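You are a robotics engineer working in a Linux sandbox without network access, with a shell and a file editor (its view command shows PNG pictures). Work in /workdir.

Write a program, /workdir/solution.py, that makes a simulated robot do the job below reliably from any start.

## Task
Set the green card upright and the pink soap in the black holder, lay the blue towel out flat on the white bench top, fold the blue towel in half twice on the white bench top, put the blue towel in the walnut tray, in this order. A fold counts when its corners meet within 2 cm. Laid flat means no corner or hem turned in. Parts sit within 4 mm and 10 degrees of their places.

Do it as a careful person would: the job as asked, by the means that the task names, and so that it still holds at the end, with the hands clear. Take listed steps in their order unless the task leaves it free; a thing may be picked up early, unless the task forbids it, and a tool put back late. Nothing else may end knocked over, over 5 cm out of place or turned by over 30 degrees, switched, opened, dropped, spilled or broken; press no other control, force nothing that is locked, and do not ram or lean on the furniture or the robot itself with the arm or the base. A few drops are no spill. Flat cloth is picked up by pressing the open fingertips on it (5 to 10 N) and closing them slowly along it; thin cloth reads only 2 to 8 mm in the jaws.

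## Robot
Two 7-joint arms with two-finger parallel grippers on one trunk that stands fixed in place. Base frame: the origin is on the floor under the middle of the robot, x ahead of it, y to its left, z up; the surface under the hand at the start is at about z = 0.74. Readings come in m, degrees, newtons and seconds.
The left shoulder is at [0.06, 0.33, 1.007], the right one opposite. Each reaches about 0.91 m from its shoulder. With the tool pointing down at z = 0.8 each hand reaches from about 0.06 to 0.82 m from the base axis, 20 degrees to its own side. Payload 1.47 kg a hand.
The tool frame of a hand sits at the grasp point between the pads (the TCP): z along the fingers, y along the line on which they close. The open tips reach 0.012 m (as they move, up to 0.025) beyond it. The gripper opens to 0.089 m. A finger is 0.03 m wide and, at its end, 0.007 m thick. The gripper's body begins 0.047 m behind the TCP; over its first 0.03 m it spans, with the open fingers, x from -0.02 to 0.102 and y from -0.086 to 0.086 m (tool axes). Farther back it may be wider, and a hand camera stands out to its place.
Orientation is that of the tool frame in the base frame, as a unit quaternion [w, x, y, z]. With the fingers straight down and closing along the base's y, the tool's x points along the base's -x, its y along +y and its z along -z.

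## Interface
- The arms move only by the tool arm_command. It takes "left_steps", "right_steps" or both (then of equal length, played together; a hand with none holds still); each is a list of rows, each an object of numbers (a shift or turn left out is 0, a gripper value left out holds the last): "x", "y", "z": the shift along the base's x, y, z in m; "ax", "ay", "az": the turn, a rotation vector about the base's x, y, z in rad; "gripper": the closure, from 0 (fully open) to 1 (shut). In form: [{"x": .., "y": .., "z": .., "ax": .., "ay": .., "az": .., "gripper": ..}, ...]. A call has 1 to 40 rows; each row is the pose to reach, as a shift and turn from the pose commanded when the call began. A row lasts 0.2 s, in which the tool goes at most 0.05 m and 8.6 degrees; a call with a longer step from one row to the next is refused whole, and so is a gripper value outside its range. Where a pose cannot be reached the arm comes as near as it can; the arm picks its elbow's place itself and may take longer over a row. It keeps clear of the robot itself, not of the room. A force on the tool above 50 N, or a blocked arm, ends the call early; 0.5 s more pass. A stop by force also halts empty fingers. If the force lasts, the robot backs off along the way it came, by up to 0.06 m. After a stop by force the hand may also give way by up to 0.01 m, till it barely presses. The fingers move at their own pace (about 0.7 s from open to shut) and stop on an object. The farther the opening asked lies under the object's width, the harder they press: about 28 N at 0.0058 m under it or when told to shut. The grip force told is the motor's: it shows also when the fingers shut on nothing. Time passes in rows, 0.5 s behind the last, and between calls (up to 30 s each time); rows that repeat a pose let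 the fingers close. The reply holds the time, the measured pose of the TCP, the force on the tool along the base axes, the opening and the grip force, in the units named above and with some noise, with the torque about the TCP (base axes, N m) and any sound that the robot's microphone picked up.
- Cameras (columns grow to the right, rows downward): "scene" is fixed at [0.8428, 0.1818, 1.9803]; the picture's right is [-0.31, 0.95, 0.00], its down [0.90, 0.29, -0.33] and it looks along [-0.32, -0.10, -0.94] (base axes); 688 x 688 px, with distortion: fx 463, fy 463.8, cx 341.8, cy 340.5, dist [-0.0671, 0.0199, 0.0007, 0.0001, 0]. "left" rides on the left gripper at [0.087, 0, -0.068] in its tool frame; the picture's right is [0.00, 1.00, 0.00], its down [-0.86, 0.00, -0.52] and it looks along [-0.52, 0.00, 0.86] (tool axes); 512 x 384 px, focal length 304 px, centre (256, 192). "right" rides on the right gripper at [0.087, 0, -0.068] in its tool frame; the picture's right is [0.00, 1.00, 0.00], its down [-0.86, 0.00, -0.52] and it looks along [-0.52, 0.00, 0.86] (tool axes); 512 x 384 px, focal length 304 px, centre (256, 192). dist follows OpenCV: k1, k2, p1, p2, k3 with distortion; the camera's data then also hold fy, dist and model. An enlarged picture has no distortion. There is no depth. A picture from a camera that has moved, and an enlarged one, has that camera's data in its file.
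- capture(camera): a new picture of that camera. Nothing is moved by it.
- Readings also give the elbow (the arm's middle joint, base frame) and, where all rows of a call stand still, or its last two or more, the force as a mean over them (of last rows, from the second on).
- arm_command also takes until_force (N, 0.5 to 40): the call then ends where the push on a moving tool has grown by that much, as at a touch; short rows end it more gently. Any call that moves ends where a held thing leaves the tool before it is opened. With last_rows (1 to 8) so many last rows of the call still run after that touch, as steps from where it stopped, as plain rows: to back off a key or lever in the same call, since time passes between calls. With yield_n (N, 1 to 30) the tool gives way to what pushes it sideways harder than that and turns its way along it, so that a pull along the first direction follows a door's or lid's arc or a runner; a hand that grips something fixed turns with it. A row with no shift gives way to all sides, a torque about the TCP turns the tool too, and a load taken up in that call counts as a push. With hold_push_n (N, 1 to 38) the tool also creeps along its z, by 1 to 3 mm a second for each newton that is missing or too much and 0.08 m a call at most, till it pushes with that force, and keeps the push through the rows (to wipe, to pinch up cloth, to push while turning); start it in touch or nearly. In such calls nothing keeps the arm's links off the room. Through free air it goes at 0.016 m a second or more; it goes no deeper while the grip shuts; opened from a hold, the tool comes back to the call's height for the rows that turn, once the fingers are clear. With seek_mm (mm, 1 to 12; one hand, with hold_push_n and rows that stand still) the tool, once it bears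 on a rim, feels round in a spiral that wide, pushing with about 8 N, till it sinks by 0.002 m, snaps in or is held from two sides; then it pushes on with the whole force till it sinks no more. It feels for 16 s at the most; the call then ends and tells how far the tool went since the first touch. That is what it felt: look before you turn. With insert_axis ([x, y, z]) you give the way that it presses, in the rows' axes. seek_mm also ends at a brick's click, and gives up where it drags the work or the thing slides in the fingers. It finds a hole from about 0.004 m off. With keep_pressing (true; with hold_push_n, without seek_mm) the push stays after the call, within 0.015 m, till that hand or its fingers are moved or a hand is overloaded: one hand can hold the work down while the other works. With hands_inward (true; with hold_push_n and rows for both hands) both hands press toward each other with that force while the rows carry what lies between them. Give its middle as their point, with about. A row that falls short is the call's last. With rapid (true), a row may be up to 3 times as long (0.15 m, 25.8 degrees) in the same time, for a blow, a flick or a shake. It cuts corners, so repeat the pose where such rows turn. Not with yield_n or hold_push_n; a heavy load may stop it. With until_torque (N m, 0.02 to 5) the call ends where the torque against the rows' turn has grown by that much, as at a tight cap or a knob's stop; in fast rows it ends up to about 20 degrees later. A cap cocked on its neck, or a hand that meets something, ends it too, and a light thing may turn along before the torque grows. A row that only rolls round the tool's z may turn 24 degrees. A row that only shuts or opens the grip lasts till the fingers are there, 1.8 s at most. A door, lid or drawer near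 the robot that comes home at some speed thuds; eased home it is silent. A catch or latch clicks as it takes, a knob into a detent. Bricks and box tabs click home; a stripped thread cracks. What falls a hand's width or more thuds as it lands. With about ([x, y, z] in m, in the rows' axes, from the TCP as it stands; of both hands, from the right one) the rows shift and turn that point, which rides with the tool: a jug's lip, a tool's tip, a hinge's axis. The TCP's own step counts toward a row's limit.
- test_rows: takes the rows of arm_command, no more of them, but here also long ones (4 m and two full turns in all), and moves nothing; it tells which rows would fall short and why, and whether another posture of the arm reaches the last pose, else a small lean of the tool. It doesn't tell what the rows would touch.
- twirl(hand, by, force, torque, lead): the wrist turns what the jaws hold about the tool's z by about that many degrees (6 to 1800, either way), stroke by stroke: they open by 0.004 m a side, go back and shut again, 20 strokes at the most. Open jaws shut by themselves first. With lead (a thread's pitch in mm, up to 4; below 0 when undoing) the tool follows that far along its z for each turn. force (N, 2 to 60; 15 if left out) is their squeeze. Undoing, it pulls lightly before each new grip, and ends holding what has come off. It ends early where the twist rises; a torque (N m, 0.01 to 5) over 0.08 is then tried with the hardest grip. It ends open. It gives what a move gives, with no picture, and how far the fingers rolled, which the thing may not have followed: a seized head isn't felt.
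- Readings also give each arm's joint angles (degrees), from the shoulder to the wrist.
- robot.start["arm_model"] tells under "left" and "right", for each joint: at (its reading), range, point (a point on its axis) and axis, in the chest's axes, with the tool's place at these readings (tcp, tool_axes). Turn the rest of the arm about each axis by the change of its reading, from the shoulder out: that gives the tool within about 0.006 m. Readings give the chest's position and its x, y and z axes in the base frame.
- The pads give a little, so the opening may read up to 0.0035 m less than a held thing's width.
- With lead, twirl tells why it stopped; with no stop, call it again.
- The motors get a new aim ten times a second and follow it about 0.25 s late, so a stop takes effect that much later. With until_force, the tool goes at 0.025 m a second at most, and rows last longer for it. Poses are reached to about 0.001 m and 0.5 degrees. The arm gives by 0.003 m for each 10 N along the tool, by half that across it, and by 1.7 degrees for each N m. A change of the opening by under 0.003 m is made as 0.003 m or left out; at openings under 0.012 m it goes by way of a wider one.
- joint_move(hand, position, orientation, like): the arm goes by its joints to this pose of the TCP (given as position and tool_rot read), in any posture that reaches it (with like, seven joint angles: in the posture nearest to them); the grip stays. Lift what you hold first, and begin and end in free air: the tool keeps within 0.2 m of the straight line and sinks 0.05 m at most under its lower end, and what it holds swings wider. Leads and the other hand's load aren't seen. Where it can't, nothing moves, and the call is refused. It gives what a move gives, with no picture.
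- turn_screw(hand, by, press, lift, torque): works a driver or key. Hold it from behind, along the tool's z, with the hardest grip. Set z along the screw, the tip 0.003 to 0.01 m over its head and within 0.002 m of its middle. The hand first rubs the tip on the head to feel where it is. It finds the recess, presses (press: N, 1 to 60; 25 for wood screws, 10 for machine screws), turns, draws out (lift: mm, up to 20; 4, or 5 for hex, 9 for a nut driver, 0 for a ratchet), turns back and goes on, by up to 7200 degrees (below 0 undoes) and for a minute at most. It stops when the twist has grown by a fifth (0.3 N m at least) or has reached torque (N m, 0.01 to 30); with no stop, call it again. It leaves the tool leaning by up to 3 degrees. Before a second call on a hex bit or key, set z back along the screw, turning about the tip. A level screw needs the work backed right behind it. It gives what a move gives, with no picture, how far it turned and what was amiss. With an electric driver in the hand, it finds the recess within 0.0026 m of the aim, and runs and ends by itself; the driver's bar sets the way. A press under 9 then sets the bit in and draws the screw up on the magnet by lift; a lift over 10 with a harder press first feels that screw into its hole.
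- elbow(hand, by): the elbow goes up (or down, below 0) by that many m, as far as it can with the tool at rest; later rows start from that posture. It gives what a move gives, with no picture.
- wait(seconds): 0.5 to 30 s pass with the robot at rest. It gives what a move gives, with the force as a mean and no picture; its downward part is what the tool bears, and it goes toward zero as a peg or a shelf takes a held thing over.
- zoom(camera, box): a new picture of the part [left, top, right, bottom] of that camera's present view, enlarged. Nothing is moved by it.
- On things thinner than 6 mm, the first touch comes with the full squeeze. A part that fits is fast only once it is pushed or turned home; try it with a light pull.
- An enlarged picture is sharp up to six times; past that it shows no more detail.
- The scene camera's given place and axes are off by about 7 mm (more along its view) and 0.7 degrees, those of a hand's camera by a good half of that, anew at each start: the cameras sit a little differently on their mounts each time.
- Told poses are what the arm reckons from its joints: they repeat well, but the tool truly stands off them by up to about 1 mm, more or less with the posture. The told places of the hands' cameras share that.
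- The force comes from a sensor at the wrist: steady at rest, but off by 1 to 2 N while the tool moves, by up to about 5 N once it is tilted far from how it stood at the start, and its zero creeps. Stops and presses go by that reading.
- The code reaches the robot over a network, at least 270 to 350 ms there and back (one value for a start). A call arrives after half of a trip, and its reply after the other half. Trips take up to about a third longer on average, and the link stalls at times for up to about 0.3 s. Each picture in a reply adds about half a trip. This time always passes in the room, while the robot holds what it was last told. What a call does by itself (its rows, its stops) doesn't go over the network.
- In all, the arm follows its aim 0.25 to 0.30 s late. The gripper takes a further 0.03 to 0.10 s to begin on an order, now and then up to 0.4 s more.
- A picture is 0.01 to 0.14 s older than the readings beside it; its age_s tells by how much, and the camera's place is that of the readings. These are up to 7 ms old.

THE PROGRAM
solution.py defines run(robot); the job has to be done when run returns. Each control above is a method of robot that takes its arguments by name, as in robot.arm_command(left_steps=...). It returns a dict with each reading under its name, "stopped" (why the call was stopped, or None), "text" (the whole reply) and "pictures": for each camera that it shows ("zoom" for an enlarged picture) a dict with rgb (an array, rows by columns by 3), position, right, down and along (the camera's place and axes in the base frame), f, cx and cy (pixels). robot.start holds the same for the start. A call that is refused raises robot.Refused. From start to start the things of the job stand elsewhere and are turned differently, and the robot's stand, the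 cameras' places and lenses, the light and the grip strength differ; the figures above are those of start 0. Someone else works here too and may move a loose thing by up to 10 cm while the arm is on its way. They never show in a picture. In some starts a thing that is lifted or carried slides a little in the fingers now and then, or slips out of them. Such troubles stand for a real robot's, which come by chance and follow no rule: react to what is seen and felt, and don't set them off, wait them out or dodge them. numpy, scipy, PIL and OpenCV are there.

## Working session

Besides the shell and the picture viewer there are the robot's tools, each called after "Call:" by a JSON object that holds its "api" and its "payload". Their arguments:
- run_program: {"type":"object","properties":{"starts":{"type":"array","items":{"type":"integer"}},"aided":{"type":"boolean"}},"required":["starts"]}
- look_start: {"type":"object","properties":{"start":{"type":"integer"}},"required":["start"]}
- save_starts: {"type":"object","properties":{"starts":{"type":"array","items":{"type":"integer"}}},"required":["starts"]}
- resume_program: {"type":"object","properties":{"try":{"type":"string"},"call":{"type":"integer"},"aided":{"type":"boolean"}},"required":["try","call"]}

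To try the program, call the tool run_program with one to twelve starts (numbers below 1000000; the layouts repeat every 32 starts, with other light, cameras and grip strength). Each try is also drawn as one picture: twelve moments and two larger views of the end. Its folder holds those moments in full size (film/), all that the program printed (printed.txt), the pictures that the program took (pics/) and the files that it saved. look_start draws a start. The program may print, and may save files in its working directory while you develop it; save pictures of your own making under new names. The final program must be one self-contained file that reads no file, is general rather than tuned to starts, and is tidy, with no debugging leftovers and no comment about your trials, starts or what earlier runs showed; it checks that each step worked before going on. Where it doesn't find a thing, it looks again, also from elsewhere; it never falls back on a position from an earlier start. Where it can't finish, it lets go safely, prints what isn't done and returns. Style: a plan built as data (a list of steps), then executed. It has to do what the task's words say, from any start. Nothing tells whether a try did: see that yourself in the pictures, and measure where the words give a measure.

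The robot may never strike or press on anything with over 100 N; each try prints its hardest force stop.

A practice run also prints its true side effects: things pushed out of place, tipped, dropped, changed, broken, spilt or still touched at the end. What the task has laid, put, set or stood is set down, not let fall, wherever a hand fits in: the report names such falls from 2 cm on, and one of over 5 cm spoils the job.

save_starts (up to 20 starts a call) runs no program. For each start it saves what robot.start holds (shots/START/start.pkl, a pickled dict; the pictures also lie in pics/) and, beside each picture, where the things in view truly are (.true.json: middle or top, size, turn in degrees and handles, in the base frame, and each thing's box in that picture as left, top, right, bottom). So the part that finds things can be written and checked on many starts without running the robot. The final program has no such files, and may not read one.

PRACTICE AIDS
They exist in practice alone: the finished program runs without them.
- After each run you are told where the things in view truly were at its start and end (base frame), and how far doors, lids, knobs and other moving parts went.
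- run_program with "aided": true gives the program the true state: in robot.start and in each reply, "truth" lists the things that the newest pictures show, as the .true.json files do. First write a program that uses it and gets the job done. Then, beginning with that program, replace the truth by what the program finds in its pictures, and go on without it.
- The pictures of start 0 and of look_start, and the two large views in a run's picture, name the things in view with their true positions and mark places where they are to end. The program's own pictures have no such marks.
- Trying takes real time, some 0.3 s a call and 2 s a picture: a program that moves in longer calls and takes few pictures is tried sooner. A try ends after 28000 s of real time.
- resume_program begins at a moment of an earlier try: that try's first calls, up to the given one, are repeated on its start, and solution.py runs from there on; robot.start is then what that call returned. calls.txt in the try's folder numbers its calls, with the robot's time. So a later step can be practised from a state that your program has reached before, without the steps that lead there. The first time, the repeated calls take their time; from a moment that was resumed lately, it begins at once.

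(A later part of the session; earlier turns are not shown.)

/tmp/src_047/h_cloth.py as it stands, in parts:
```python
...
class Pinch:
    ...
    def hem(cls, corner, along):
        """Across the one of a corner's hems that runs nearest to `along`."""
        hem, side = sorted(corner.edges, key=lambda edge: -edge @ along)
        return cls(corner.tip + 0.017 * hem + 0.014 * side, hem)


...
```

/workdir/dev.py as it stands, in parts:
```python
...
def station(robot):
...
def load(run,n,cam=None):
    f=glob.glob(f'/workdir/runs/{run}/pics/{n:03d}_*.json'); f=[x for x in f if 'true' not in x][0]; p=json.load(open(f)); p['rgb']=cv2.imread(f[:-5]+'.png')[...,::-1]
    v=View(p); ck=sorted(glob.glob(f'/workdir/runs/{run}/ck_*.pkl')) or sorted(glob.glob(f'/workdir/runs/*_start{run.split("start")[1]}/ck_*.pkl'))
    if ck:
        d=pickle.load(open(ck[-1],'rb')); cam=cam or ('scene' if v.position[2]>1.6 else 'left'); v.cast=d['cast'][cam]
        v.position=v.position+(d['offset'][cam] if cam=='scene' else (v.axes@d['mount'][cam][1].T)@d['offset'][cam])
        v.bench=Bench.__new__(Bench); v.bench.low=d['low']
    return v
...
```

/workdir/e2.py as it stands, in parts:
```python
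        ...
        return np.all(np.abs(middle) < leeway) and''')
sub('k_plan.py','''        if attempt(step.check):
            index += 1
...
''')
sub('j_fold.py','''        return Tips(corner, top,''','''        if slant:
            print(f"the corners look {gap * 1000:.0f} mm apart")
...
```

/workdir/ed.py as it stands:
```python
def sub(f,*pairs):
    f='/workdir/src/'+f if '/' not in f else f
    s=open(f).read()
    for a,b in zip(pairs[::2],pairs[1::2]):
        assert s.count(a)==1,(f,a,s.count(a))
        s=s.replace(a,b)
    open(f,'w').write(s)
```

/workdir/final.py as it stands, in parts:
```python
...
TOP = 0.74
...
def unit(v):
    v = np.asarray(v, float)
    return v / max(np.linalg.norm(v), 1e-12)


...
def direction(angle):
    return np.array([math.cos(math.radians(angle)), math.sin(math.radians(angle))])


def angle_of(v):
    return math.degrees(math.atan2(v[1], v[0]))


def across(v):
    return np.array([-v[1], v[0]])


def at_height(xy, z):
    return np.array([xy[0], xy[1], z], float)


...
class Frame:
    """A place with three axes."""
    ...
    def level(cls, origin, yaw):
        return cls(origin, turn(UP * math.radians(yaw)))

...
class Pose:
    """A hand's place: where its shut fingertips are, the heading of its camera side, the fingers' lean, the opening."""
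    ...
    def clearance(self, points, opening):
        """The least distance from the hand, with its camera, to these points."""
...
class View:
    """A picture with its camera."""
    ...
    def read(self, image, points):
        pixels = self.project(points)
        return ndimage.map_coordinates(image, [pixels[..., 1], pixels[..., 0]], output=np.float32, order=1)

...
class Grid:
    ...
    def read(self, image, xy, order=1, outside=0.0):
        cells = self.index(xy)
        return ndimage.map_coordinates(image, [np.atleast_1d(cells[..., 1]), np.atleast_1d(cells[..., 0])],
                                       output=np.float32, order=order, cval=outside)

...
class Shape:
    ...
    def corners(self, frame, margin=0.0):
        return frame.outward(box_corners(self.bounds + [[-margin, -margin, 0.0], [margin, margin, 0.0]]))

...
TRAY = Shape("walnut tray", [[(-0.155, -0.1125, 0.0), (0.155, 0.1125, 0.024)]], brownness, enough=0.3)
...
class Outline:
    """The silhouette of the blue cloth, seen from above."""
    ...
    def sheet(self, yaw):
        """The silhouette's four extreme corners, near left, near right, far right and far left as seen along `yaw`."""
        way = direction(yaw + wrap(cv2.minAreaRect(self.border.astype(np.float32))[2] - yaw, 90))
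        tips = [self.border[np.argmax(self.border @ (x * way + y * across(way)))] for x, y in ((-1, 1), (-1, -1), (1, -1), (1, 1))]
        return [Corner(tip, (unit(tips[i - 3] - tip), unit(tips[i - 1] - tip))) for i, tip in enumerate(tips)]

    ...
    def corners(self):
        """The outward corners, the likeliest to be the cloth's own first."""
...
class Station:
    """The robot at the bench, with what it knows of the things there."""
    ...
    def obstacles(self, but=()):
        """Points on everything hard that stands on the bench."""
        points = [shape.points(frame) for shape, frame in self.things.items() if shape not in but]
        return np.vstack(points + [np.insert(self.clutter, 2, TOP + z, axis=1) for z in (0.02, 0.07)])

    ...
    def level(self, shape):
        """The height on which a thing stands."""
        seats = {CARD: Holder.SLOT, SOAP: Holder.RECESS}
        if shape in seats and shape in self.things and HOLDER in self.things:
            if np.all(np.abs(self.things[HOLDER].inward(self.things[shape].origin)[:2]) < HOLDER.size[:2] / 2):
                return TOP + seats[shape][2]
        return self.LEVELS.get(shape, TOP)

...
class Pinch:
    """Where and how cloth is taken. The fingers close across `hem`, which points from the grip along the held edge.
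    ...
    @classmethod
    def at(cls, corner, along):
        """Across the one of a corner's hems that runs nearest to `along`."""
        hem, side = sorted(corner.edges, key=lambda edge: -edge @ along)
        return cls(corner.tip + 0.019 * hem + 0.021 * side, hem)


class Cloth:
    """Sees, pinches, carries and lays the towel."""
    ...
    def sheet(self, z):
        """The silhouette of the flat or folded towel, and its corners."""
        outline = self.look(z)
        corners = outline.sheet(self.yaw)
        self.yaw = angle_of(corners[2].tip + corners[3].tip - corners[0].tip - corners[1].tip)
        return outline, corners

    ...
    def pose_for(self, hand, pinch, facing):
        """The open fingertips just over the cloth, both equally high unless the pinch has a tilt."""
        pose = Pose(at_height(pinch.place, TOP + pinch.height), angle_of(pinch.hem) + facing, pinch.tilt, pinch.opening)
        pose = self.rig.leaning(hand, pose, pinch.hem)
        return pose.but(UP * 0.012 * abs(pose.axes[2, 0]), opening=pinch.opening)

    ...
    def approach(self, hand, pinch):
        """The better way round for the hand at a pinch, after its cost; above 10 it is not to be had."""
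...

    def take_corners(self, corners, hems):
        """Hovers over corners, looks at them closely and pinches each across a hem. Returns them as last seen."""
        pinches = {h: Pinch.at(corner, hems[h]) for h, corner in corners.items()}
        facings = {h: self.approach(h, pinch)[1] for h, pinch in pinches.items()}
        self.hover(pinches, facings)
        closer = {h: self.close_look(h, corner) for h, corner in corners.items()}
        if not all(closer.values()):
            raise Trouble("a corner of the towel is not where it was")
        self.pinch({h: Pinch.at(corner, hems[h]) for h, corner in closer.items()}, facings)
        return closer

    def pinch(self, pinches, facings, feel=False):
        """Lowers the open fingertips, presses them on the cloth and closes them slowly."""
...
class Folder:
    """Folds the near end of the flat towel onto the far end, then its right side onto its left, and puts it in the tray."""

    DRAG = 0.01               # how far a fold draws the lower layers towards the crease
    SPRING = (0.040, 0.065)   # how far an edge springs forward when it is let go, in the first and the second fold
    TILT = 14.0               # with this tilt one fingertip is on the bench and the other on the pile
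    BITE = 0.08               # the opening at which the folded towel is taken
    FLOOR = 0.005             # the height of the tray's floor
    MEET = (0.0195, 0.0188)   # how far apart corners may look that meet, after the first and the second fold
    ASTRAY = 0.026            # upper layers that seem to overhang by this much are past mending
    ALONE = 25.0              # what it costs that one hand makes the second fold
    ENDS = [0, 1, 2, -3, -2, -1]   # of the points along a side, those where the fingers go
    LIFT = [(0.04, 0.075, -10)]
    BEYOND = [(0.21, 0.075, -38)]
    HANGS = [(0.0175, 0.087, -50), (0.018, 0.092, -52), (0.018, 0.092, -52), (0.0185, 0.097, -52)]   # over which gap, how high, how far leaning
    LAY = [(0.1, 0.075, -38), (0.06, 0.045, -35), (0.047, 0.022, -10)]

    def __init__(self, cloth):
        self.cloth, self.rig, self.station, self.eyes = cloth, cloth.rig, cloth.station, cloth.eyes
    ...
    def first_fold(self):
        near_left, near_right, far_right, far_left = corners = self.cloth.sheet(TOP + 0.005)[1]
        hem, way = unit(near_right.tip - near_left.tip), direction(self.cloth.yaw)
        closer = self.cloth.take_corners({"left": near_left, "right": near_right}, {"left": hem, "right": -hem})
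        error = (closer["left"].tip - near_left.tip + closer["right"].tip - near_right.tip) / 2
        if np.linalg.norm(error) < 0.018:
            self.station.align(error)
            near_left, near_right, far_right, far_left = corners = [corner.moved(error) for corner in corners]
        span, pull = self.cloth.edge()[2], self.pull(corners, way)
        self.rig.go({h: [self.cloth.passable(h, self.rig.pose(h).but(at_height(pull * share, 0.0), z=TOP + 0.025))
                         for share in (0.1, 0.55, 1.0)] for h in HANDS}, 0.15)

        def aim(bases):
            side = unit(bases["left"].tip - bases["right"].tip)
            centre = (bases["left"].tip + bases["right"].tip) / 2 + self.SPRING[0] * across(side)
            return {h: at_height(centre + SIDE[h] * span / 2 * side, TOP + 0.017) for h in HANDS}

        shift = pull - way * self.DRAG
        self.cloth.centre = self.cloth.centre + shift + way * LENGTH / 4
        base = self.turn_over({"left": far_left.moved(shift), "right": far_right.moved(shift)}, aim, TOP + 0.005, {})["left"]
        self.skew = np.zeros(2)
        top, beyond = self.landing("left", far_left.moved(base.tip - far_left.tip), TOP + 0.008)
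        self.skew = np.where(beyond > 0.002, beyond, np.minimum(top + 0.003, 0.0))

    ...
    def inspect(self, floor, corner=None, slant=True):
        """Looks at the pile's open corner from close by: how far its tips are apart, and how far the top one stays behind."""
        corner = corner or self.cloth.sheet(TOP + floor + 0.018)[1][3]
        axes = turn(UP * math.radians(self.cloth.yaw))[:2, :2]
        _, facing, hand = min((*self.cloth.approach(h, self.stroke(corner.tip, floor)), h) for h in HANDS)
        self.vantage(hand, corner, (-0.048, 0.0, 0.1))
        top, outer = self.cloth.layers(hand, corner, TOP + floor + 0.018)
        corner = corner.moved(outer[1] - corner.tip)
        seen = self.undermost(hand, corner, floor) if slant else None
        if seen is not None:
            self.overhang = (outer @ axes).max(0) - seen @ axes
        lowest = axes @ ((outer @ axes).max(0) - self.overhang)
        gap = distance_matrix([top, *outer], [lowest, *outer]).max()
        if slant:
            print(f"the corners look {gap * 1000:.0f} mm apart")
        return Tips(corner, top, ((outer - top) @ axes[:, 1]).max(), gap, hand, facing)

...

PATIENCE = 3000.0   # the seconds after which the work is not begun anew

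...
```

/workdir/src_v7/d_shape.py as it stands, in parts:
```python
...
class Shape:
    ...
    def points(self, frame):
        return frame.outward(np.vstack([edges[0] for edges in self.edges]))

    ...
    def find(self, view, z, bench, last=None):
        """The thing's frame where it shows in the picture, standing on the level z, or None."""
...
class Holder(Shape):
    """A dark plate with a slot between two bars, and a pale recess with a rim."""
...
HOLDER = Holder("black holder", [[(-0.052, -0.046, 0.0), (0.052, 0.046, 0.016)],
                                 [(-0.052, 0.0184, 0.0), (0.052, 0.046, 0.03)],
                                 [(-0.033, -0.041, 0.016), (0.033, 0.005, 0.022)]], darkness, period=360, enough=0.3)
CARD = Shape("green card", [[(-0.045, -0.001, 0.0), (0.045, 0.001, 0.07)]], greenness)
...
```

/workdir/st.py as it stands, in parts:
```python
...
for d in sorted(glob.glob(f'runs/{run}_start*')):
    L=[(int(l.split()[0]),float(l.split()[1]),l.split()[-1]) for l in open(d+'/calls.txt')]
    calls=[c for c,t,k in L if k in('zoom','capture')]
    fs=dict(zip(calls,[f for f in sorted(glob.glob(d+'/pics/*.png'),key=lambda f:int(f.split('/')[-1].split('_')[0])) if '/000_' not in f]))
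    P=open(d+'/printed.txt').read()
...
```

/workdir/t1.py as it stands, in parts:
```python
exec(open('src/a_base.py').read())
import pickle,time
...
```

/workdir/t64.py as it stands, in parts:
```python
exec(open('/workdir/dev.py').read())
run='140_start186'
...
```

View /workdir/v/b.png

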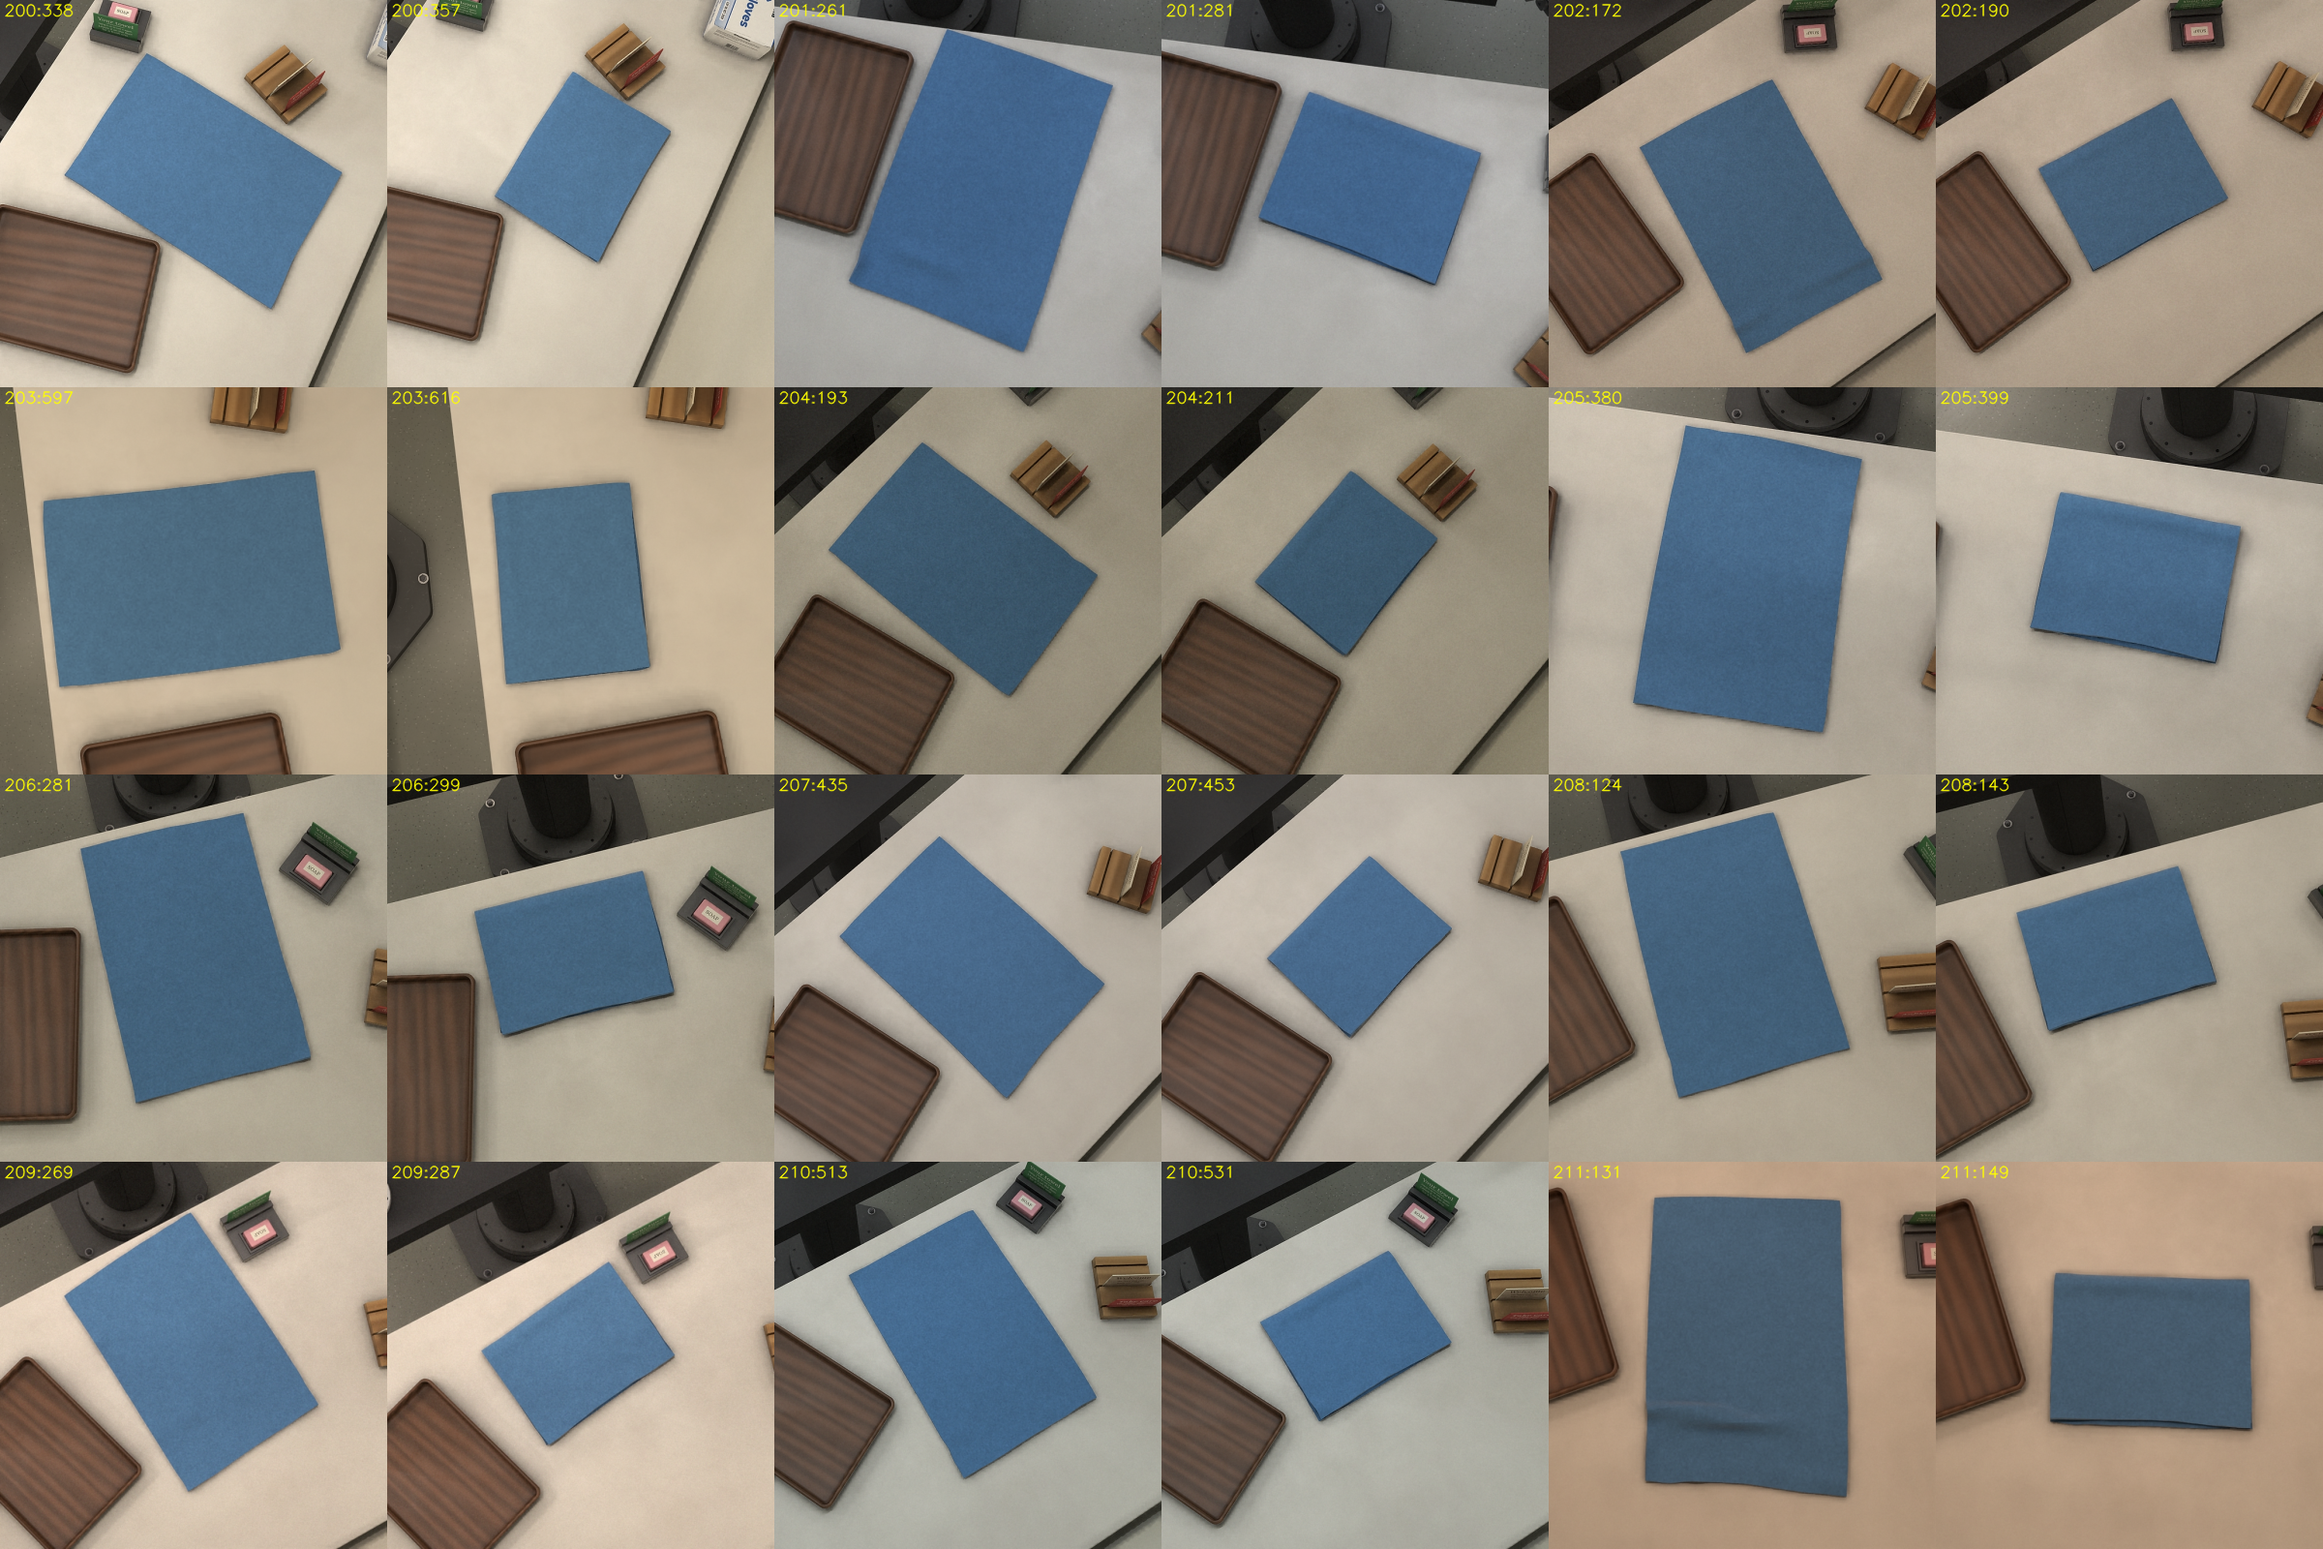

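View /workdir/v/a.png

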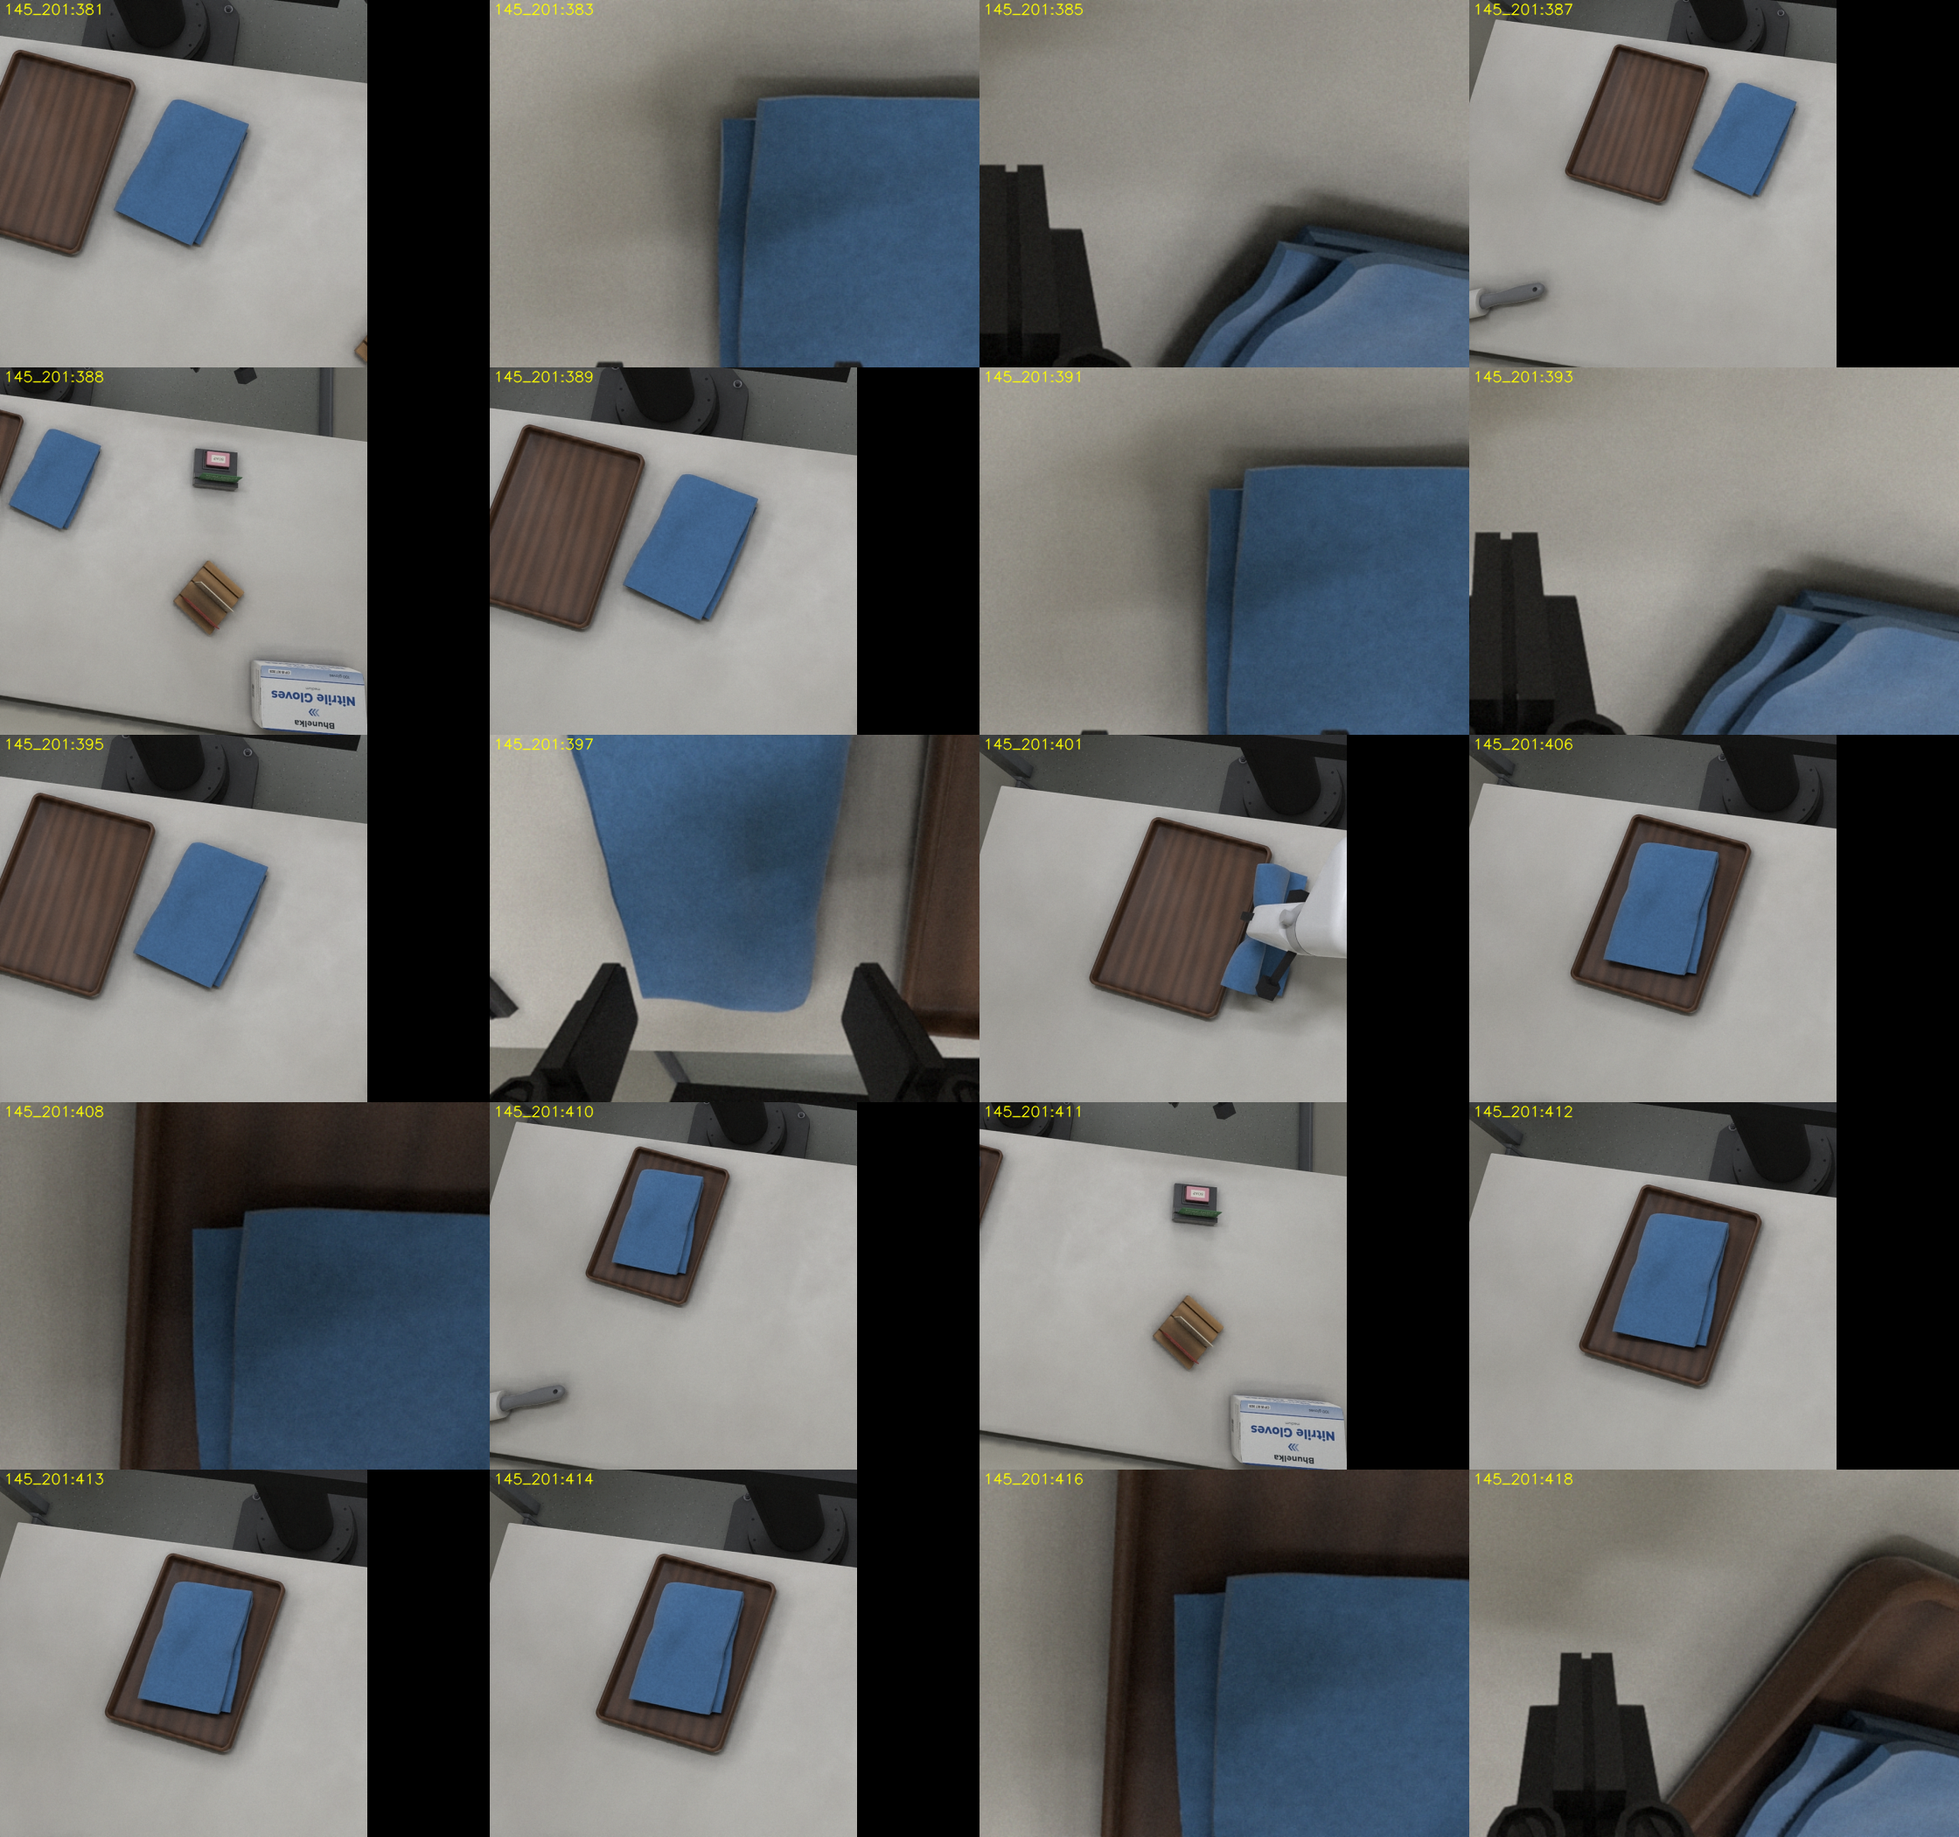

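```bash
cd /workdir; cat > t70.py <<'EOF'
exec(open('/workdir/dev.py').read())
def pic(run,call):
    d=f'runs/145_start{run}'
    calls=[int(l.split()[0]) for l in open(d+'/calls.txt') if l.split()[-1] in('zoom','capture')]
    fs=[f for f in sorted(glob.glob(d+'/pics/*.png'),key=lambda f:int(f.split('/')[-1].split('_')[0])) if '/000_' not in f]
    f=dict(zip(calls,fs))[call]; p=json.load(open(f[:-4]+'.json')); p['rgb']=cv2.imread(f)[...,::-1]; v=View(p)
    m=v.rgb.reshape(-1,3).astype(float); m=m[m.min(1)>np.percentile(m.min(1),60)]; med=np.median(m,0); v.cast=med/med.mean() if np.ndim(v.cast) else v.cast
    return v
class B: 
    def margin(s,x): return np.ones(np.shape(x)[:-1])
for run,call,cen,yaw in ((200,120,(0.55,-0.1),10),(200,135,(0.55,-0.1),10),(200,145,(0.55,-0.1),10),(200,161,(0.55,-0.1),10),(200,216,(0.55,-0.1),10),(200,338,(0.55,-0.1),10),(209,269,(0.58,-0.1),0),(210,513,(0.55,0.08),0)):
    v=pic(run,call); H={200:((0.326,0.091),-164),209:((0.427,0.129),91),210:((0.375,0.327),20)}[run]
    K=Outline(v,np.array(cen),0.36,TOP+0.005).sheet(yaw)
    h=HOLDER.find(v,TOP,B(),Frame.level(at_height(H[0],TOP),H[1])) or Frame.level(at_height(H[0],TOP),H[1])
    P=np.vstack([HOLDER.points(h),CARD.points(h@Frame.level(Holder.SLOT,0))])
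    pin=Pinch.at(K[0],unit(K[1].tip-K[0].tip))
    print(run,call,K[0].tip,h.origin,round(h.yaw),[round(1000*Pose(at_height(pin.place,TOP+0.008),angle_of(pin.hem)+f).clearance(P,0.05)) for f in (180,0)], 'inset', [[round(1000*Pose(at_height(pin.place+i*pin.hem,TOP+0.008),angle_of(pin.hem)+f).clearance(P,0.05)) for f in (180,0)] for i in (0.012,0.024)], np.linalg.norm(P[:,:2]-K[0].tip,axis=1).min().round(3))
EOF
python3 t70.py; grep -n "def points" -A10 src/d_shape.py; ls runs/145_start200/film
```

```text
48:    def points(self, frame):
49-        return frame.outward(np.vstack([edges[0] for edges in self.edges]))
50-
51-    def box_edges(self, box):
52-        """Points along a box's edges, each with the normals of the two faces that meet there."""
53-        rows = []
54-        for axis, i, j in product(range(3), (0, 1), (0, 1)):
55-            first, second = (axis + 1) % 3, (axis + 2) % 3
56-            count = max(3, int(40 * (box[1, axis] - box[0, axis]) / self.size.max()))
57-            for along in np.linspace(box[0, axis], box[1, axis], count + 2)[1:-1]:
58-                row = np.zeros((3, 3))
00_0s.png
01_35s.png
02_72s.png
03_111s.png
04_159s.png
05_228s.png
06_295s.png
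07_423s.png
08_585s.png
09_726s.png
10_851s.png
11_975s.pngTraceback (most recent call last):
  File "/workdir/t70.py", line 14, in <module>
    h=HOLDER.find(v,TOP,B(),Frame.level(at_height(H[0],TOP),H[1])) or Frame.level(at_height(H[0],TOP),H[1])
      ~~~~~~~~~~~^^^^^^^^^^^^^^^^^^^^^^^^^^^^^^^^^^^^^^^^^^^^^^^^^
  File "/workdir/src/d_shape.py", line 134, in find
    for guess in guesses + list(self.guesses(view, colour, z, bench)):
                                ~~~~~~~~~~~~^^^^^^^^^^^^^^^^^^^^^^^^
  File "/workdir/src/d_shape.py", line 190, in guesses
    grid = Grid(bench.low - 0.05, bench.high + 0.05, 0.003)
                ^^^^^^^^^
AttributeError: 'B' object has no attribute 'low'
```

View /workdir/runs/145_start200/film/06_295s.png

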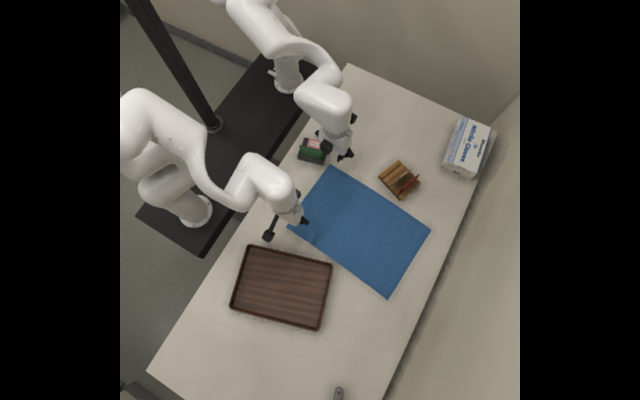

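```bash
cd /workdir; python3 - <<'EOF'
s=open('t70.py').read()
s=s.replace("class B: ","class B:\n    low=np.array([0.25,-0.3]); high=np.array([0.7,0.5])")
open('t70.py','w').write(s)
EOF
python3 t70.py
```

```text
200 120 [0.3983 0.0823] [0.3243 0.0961 0.74  ] -164 [-11, -11] inset [[-3, -3], [-3, -3]] 0.015
200 135 [0.3983 0.0824] [0.3168 0.0985 0.74  ] -166 [-9, -9] inset [[0, 0], [5, 5]] 0.023
200 145 [0.3984 0.0825] [0.3167 0.0984 0.74  ] -166 [-10, -10] inset [[0, 0], [6, 6]] 0.024
200 161 [0.3962 0.0825] [0.3169 0.0985 0.74  ] -166 [-12, -12] inset [[-3, -3], [3, 3]] 0.021
200 216 [0.3924 0.0874] [0.308  0.1041 0.74  ] -167 [-11, -11] inset [[-2, -2], [8, 8]] 0.027
200 338 [0.3869 0.077 ] [0.3081 0.1042 0.74  ] -167 [-1, -1] inset [[4, 4], [4, 8]] 0.019
209 269 [0.3432 0.0252] [0.4261 0.1216 0.74  ] 92 [-6, 24] inset [[-6, 36], [-6, 48]] 0.058
210 513 [0.3323 0.2257] [0.3763 0.3365 0.74  ] 20 [39, 53] inset [[51, 65], [58, 77]] 0.051
```

```bash
cd /workdir; cat > e4.py <<'EOF'
from ed import sub
sub('h_cloth.py','''    def at(cls, corner, along):''','''    def at(cls, corner, along, inset=0.0):''',
'''corner.tip + 0.019 * hem + 0.021 * side, hem)''','''corner.tip + (0.019 + inset) * hem + 0.021 * side, hem)''',
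'''    def take_corners(self, corners, hems):
        """Hovers over corners, looks at them closely and pinches each across a hem. Returns them as last seen."""
        pinches = {h: Pinch.at(corner, hems[h]) for h, corner in corners.items()}
''','''    def least_inset(self, corners, hems):
        """How much further along their hems corners have to be taken, for the hands to keep clear of what stands there."""
        def room(inset):
            pinches = {h: Pinch.at(corner, hems[h], inset) for h, corner in corners.items()}
            return min(self.pose_for(h, p, self.approach(h, p)[1]).clearance(self.station.obstacles(), p.opening) for h, p in pinches.items())

        return max(np.arange(0.0, 0.061, 0.012), key=lambda inset: min(room(inset), 0.002))

    def take_corners(self, corners, hems, inset=0.0):
        """Hovers over corners, looks at them closely and pinches each across a hem. Returns them as last seen."""
        pinches = {h: Pinch.at(corner, hems[h], inset) for h, corner in corners.items()}
''','''self.pinch({h: Pinch.at(corner, hems[h]) for h, corner in closer.items()}, facings)''','''self.pinch({h: Pinch.at(corner, hems[h], inset) for h, corner in closer.items()}, facings)''')
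sub('j_fold.py','''        closer = self.cloth.take_corners({"left": near_left, "right": near_right}, {"left": hem, "right": -hem})
''','''        grips = {"left": near_left, "right": near_right}, {"left": hem, "right": -hem}
        closer = self.cloth.take_corners(*grips, self.cloth.least_inset(*grips))
''','''MEET = (0.0195, 0.0188) ''','''MEET = (0.0195, 0.0184) ''',
'''            self.overhang = (outer @ axes).max(0) - seen @ axes
''','''            self.overhang = self.SHADED * ((outer @ axes).max(0) - seen @ axes)
''','''    ALONE = 25.0 ''','''    SHADED = 1.15             # layers overhang by this much more than they seem to, as they hide the lowest one's edge
    ALONE = 25.0 ''')
sub('k_plan.py','PATIENCE = 3000.0','PATIENCE = 4000.0')
EOF
python3 e4.py; python3 build.py; python3 chk.py; diff final_v7.py final.py; grep -n "#" final.py | grep -v "^[0-9]*:# ---" | cut -c1-170; sed -n 1,30p final.py
```

```text
2406 lines
undefined set()
unused []
unused stores {'_'} set()
longest 144
1510c1510
<     def at(cls, corner, along):
---
>     def at(cls, corner, along, inset=0.0):
1513c1513
<         return cls(corner.tip + 0.019 * hem + 0.021 * side, hem)
---
>         return cls(corner.tip + (0.019 + inset) * hem + 0.021 * side, hem)
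1650c1650,1658
<     def take_corners(self, corners, hems):
---
>     def least_inset(self, corners, hems):
>         """How much further along their hems corners have to be taken, for the hands to keep clear of what stands there."""
>         def room(inset):
>             pinches = {h: Pinch.at(corner, hems[h], inset) for h, corner in corners.items()}
>             return min(self.pose_for(h, p, self.approach(h, p)[1]).clearance(self.station.obstacles(), p.opening) for h, p in pinches.items())
> 
>         return max(np.arange(0.0, 0.061, 0.012), key=lambda inset: min(room(inset), 0.002))
> 
>     def take_corners(self, corners, hems, inset=0.0):
1652c1660
<         pinches = {h: Pinch.at(corner, hems[h]) for h, corner in corners.items()}
---
>         pinches = {h: Pinch.at(corner, hems[h], inset) for h, corner in corners.items()}
1658c1666
<         self.pinch({h: Pinch.at(corner, hems[h]) for h, corner in closer.items()}, facings)
---
>         self.pinch({h: Pinch.at(corner, hems[h], inset) for h, corner in closer.items()}, facings)
2012c2020
<     MEET = (0.0195, 0.0188)   # how far apart corners may look that meet, after the first and the second fold
---
>     MEET = (0.0195, 0.0184)   # how far apart corners may look that meet, after the first and the second fold
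2013a2022
>     SHADED = 1.15             # layers overhang by this much more than they seem to, as they hide the lowest one's edge
2067c2076,2077
<         closer = self.cloth.take_corners({"left": near_left, "right": near_right}, {"left": hem, "right": -hem})
---
>         grips = {"left": near_left, "right": near_right}, {"left": hem, "right": -hem}
>         closer = self.cloth.take_corners(*grips, self.cloth.least_inset(*grips))
2194c2204
<             self.overhang = (outer @ axes).max(0) - seen @ axes
---
>             self.overhang = self.SHADED * ((outer @ axes).max(0) - seen @ axes)
2334c2344
< PATIENCE = 3000.0   # the seconds after which the work is not begun anew
---
> PATIENCE = 4000.0   # the seconds after which the work is not begun anew
1074:            for error in (0.0, 0.004, -0.004):   # the camera's height may be that far off
1241:        if view.read(pinkness(view), np.array([face]))[0] > 0.5 and cost(reverse) < 3:   # the label is on the other side
1423:        middle[2] += 0.8 * self.trued.get(hand, 0.0)   # that correction holds for places, not for heights
1428:        steady = np.linalg.norm((middle - self.last_seen.get(part, np.inf))[1:]) < 0.001   # the same after a new try is the camera's error
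1643:        top = top + (view.position[:2] - top) * (z - TOP) / 2.5 / (view.position[2] - z)   # it lies over the plane of the others
1791:    SHORT, LONG = 0.31, 0.44   # the most that the grips on a short and on a long hem are apart
1823:            options.append((cost + 2.5 * (way > 0 and span > self.LONG), site))   # a diagonal opens better when it trails away
1944:        if span < 0.25 and self.anchor:   # the older grip lies across the long hem
2015:    DRAG = 0.01               # how far a fold draws the lower layers towards the crease
2016:    SPRING = (0.040, 0.065)   # how far an edge springs forward when it is let go, in the first and the second fold
2017:    TILT = 14.0               # with this tilt one fingertip is on the bench and the other on the pile
2018:    BITE = 0.08               # the opening at which the folded towel is taken
2019:    FLOOR = 0.005             # the height of the tray's floor
2020:    MEET = (0.0195, 0.0184)   # how far apart corners may look that meet, after the first and the second fold
2021:    ASTRAY = 0.026            # upper layers that seem to overhang by this much are past mending
2022:    SHADED = 1.15             # layers overhang by this much more than they seem to, as they hide the lowest one's edge
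2023:    ALONE = 25.0              # what it costs that one hand makes the second fold
2024:    ENDS = [0, 1, 2, -3, -2, -1]   # of the points along a side, those where the fingers go
2027:    HANGS = [(0.0175, 0.087, -50), (0.018, 0.092, -52), (0.018, 0.092, -52), (0.0185, 0.097, -52)]   # over which gap, how high, how far leaning
2323:        self.overhang = self.overhang * 1.2 + 0.001   # the upper layers creep on a little
2344:PATIENCE = 4000.0   # the seconds after which the work is not begun anew
import math
from copy import copy
from functools import cached_property, partial
from itertools import cycle, permutations, product, takewhile
from typing import Callable, NamedTuple

import cv2
import numpy as np
from scipy import ndimage
from scipy.spatial import KDTree, distance_matrix
from scipy.spatial.transform import Rotation

HANDS = ("left", "right")
UP = np.array([0.0, 0.0, 1.0])
MAX_OPENING = 0.089
TIPS = 0.025
TOP = 0.74


# ---------------------------------------------------------------- geometry

def other(hand):
    return HANDS[1 - HANDS.index(hand)]


def unit(v):
    v = np.asarray(v, float)
    return v / max(np.linalg.norm(v), 1e-12)
```

```bash
cd /workdir; python3 - <<'EOF'
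from ed import sub
sub('j_fold.py','(0.0185, 0.097, -52)','(0.018, 0.097, -52)')
s=open('src/a_base.py').read()
if not s.startswith('"""'):
    open('src/a_base.py','w').write('"""Sets the card and the soap in the holder, lays the towel out flat, folds it twice and puts it in the tray."""\n\n'+s)
EOF
python3 build.py; python3 chk.py; head -4 final.py; cat > t71.py <<'EOF'
import pickle,glob,types,numpy as np
from final import *
r=types.SimpleNamespace(start=pickle.load(open(sorted(glob.glob('shots/8/start.pkl')+glob.glob('shots/*/start.pkl'))[0] if not glob.glob('shots/8/start.pkl') else 'shots/8/start.pkl','rb')))
st=Station(r); c=Cloth(st)
h=Frame.level((0.3243,0.0961,TOP),-164); st.things={HOLDER:h,CARD:h@Frame.level(Holder.SLOT,0),TRAY:Frame.level((0.477,-0.396,TOP),-74)}
class K:
    def __init__(s,tip,edges): s.tip=np.array(tip); s.edges=np.array(edges)
a=direction(10); hem=-across(a)
for tip in ((0.3983,0.0823),(0.42,0.06),(0.45,0.03)):
    g={'left':K(tip,[hem,a]),'right':K(tip+0.295*hem,[-hem,a])},{'left':hem,'right':-hem}
    print(tip,c.least_inset(*g),Pinch.at(g[0]['left'],hem,0.012).place)
EOF
python3 t71.py; cp final.py solution.py; cp final.py final_v8.py; cp -r src src_v8
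```

```text
2408 lines
undefined set()
unused []
unused stores {'_'} set()
longest 143
"""Sets the card and the soap in the holder, lays the towel out flat, folds it twice and puts it in the tray."""

import math
from copy import copy
(0.3983, 0.0823) 0.036000000000000004 [0.42436406 0.05541757]
(0.42, 0.06) 0.0 [0.44606406 0.03311757]
(0.45, 0.03) 0.036000000000000004 [0.47606406 0.00311757]
```

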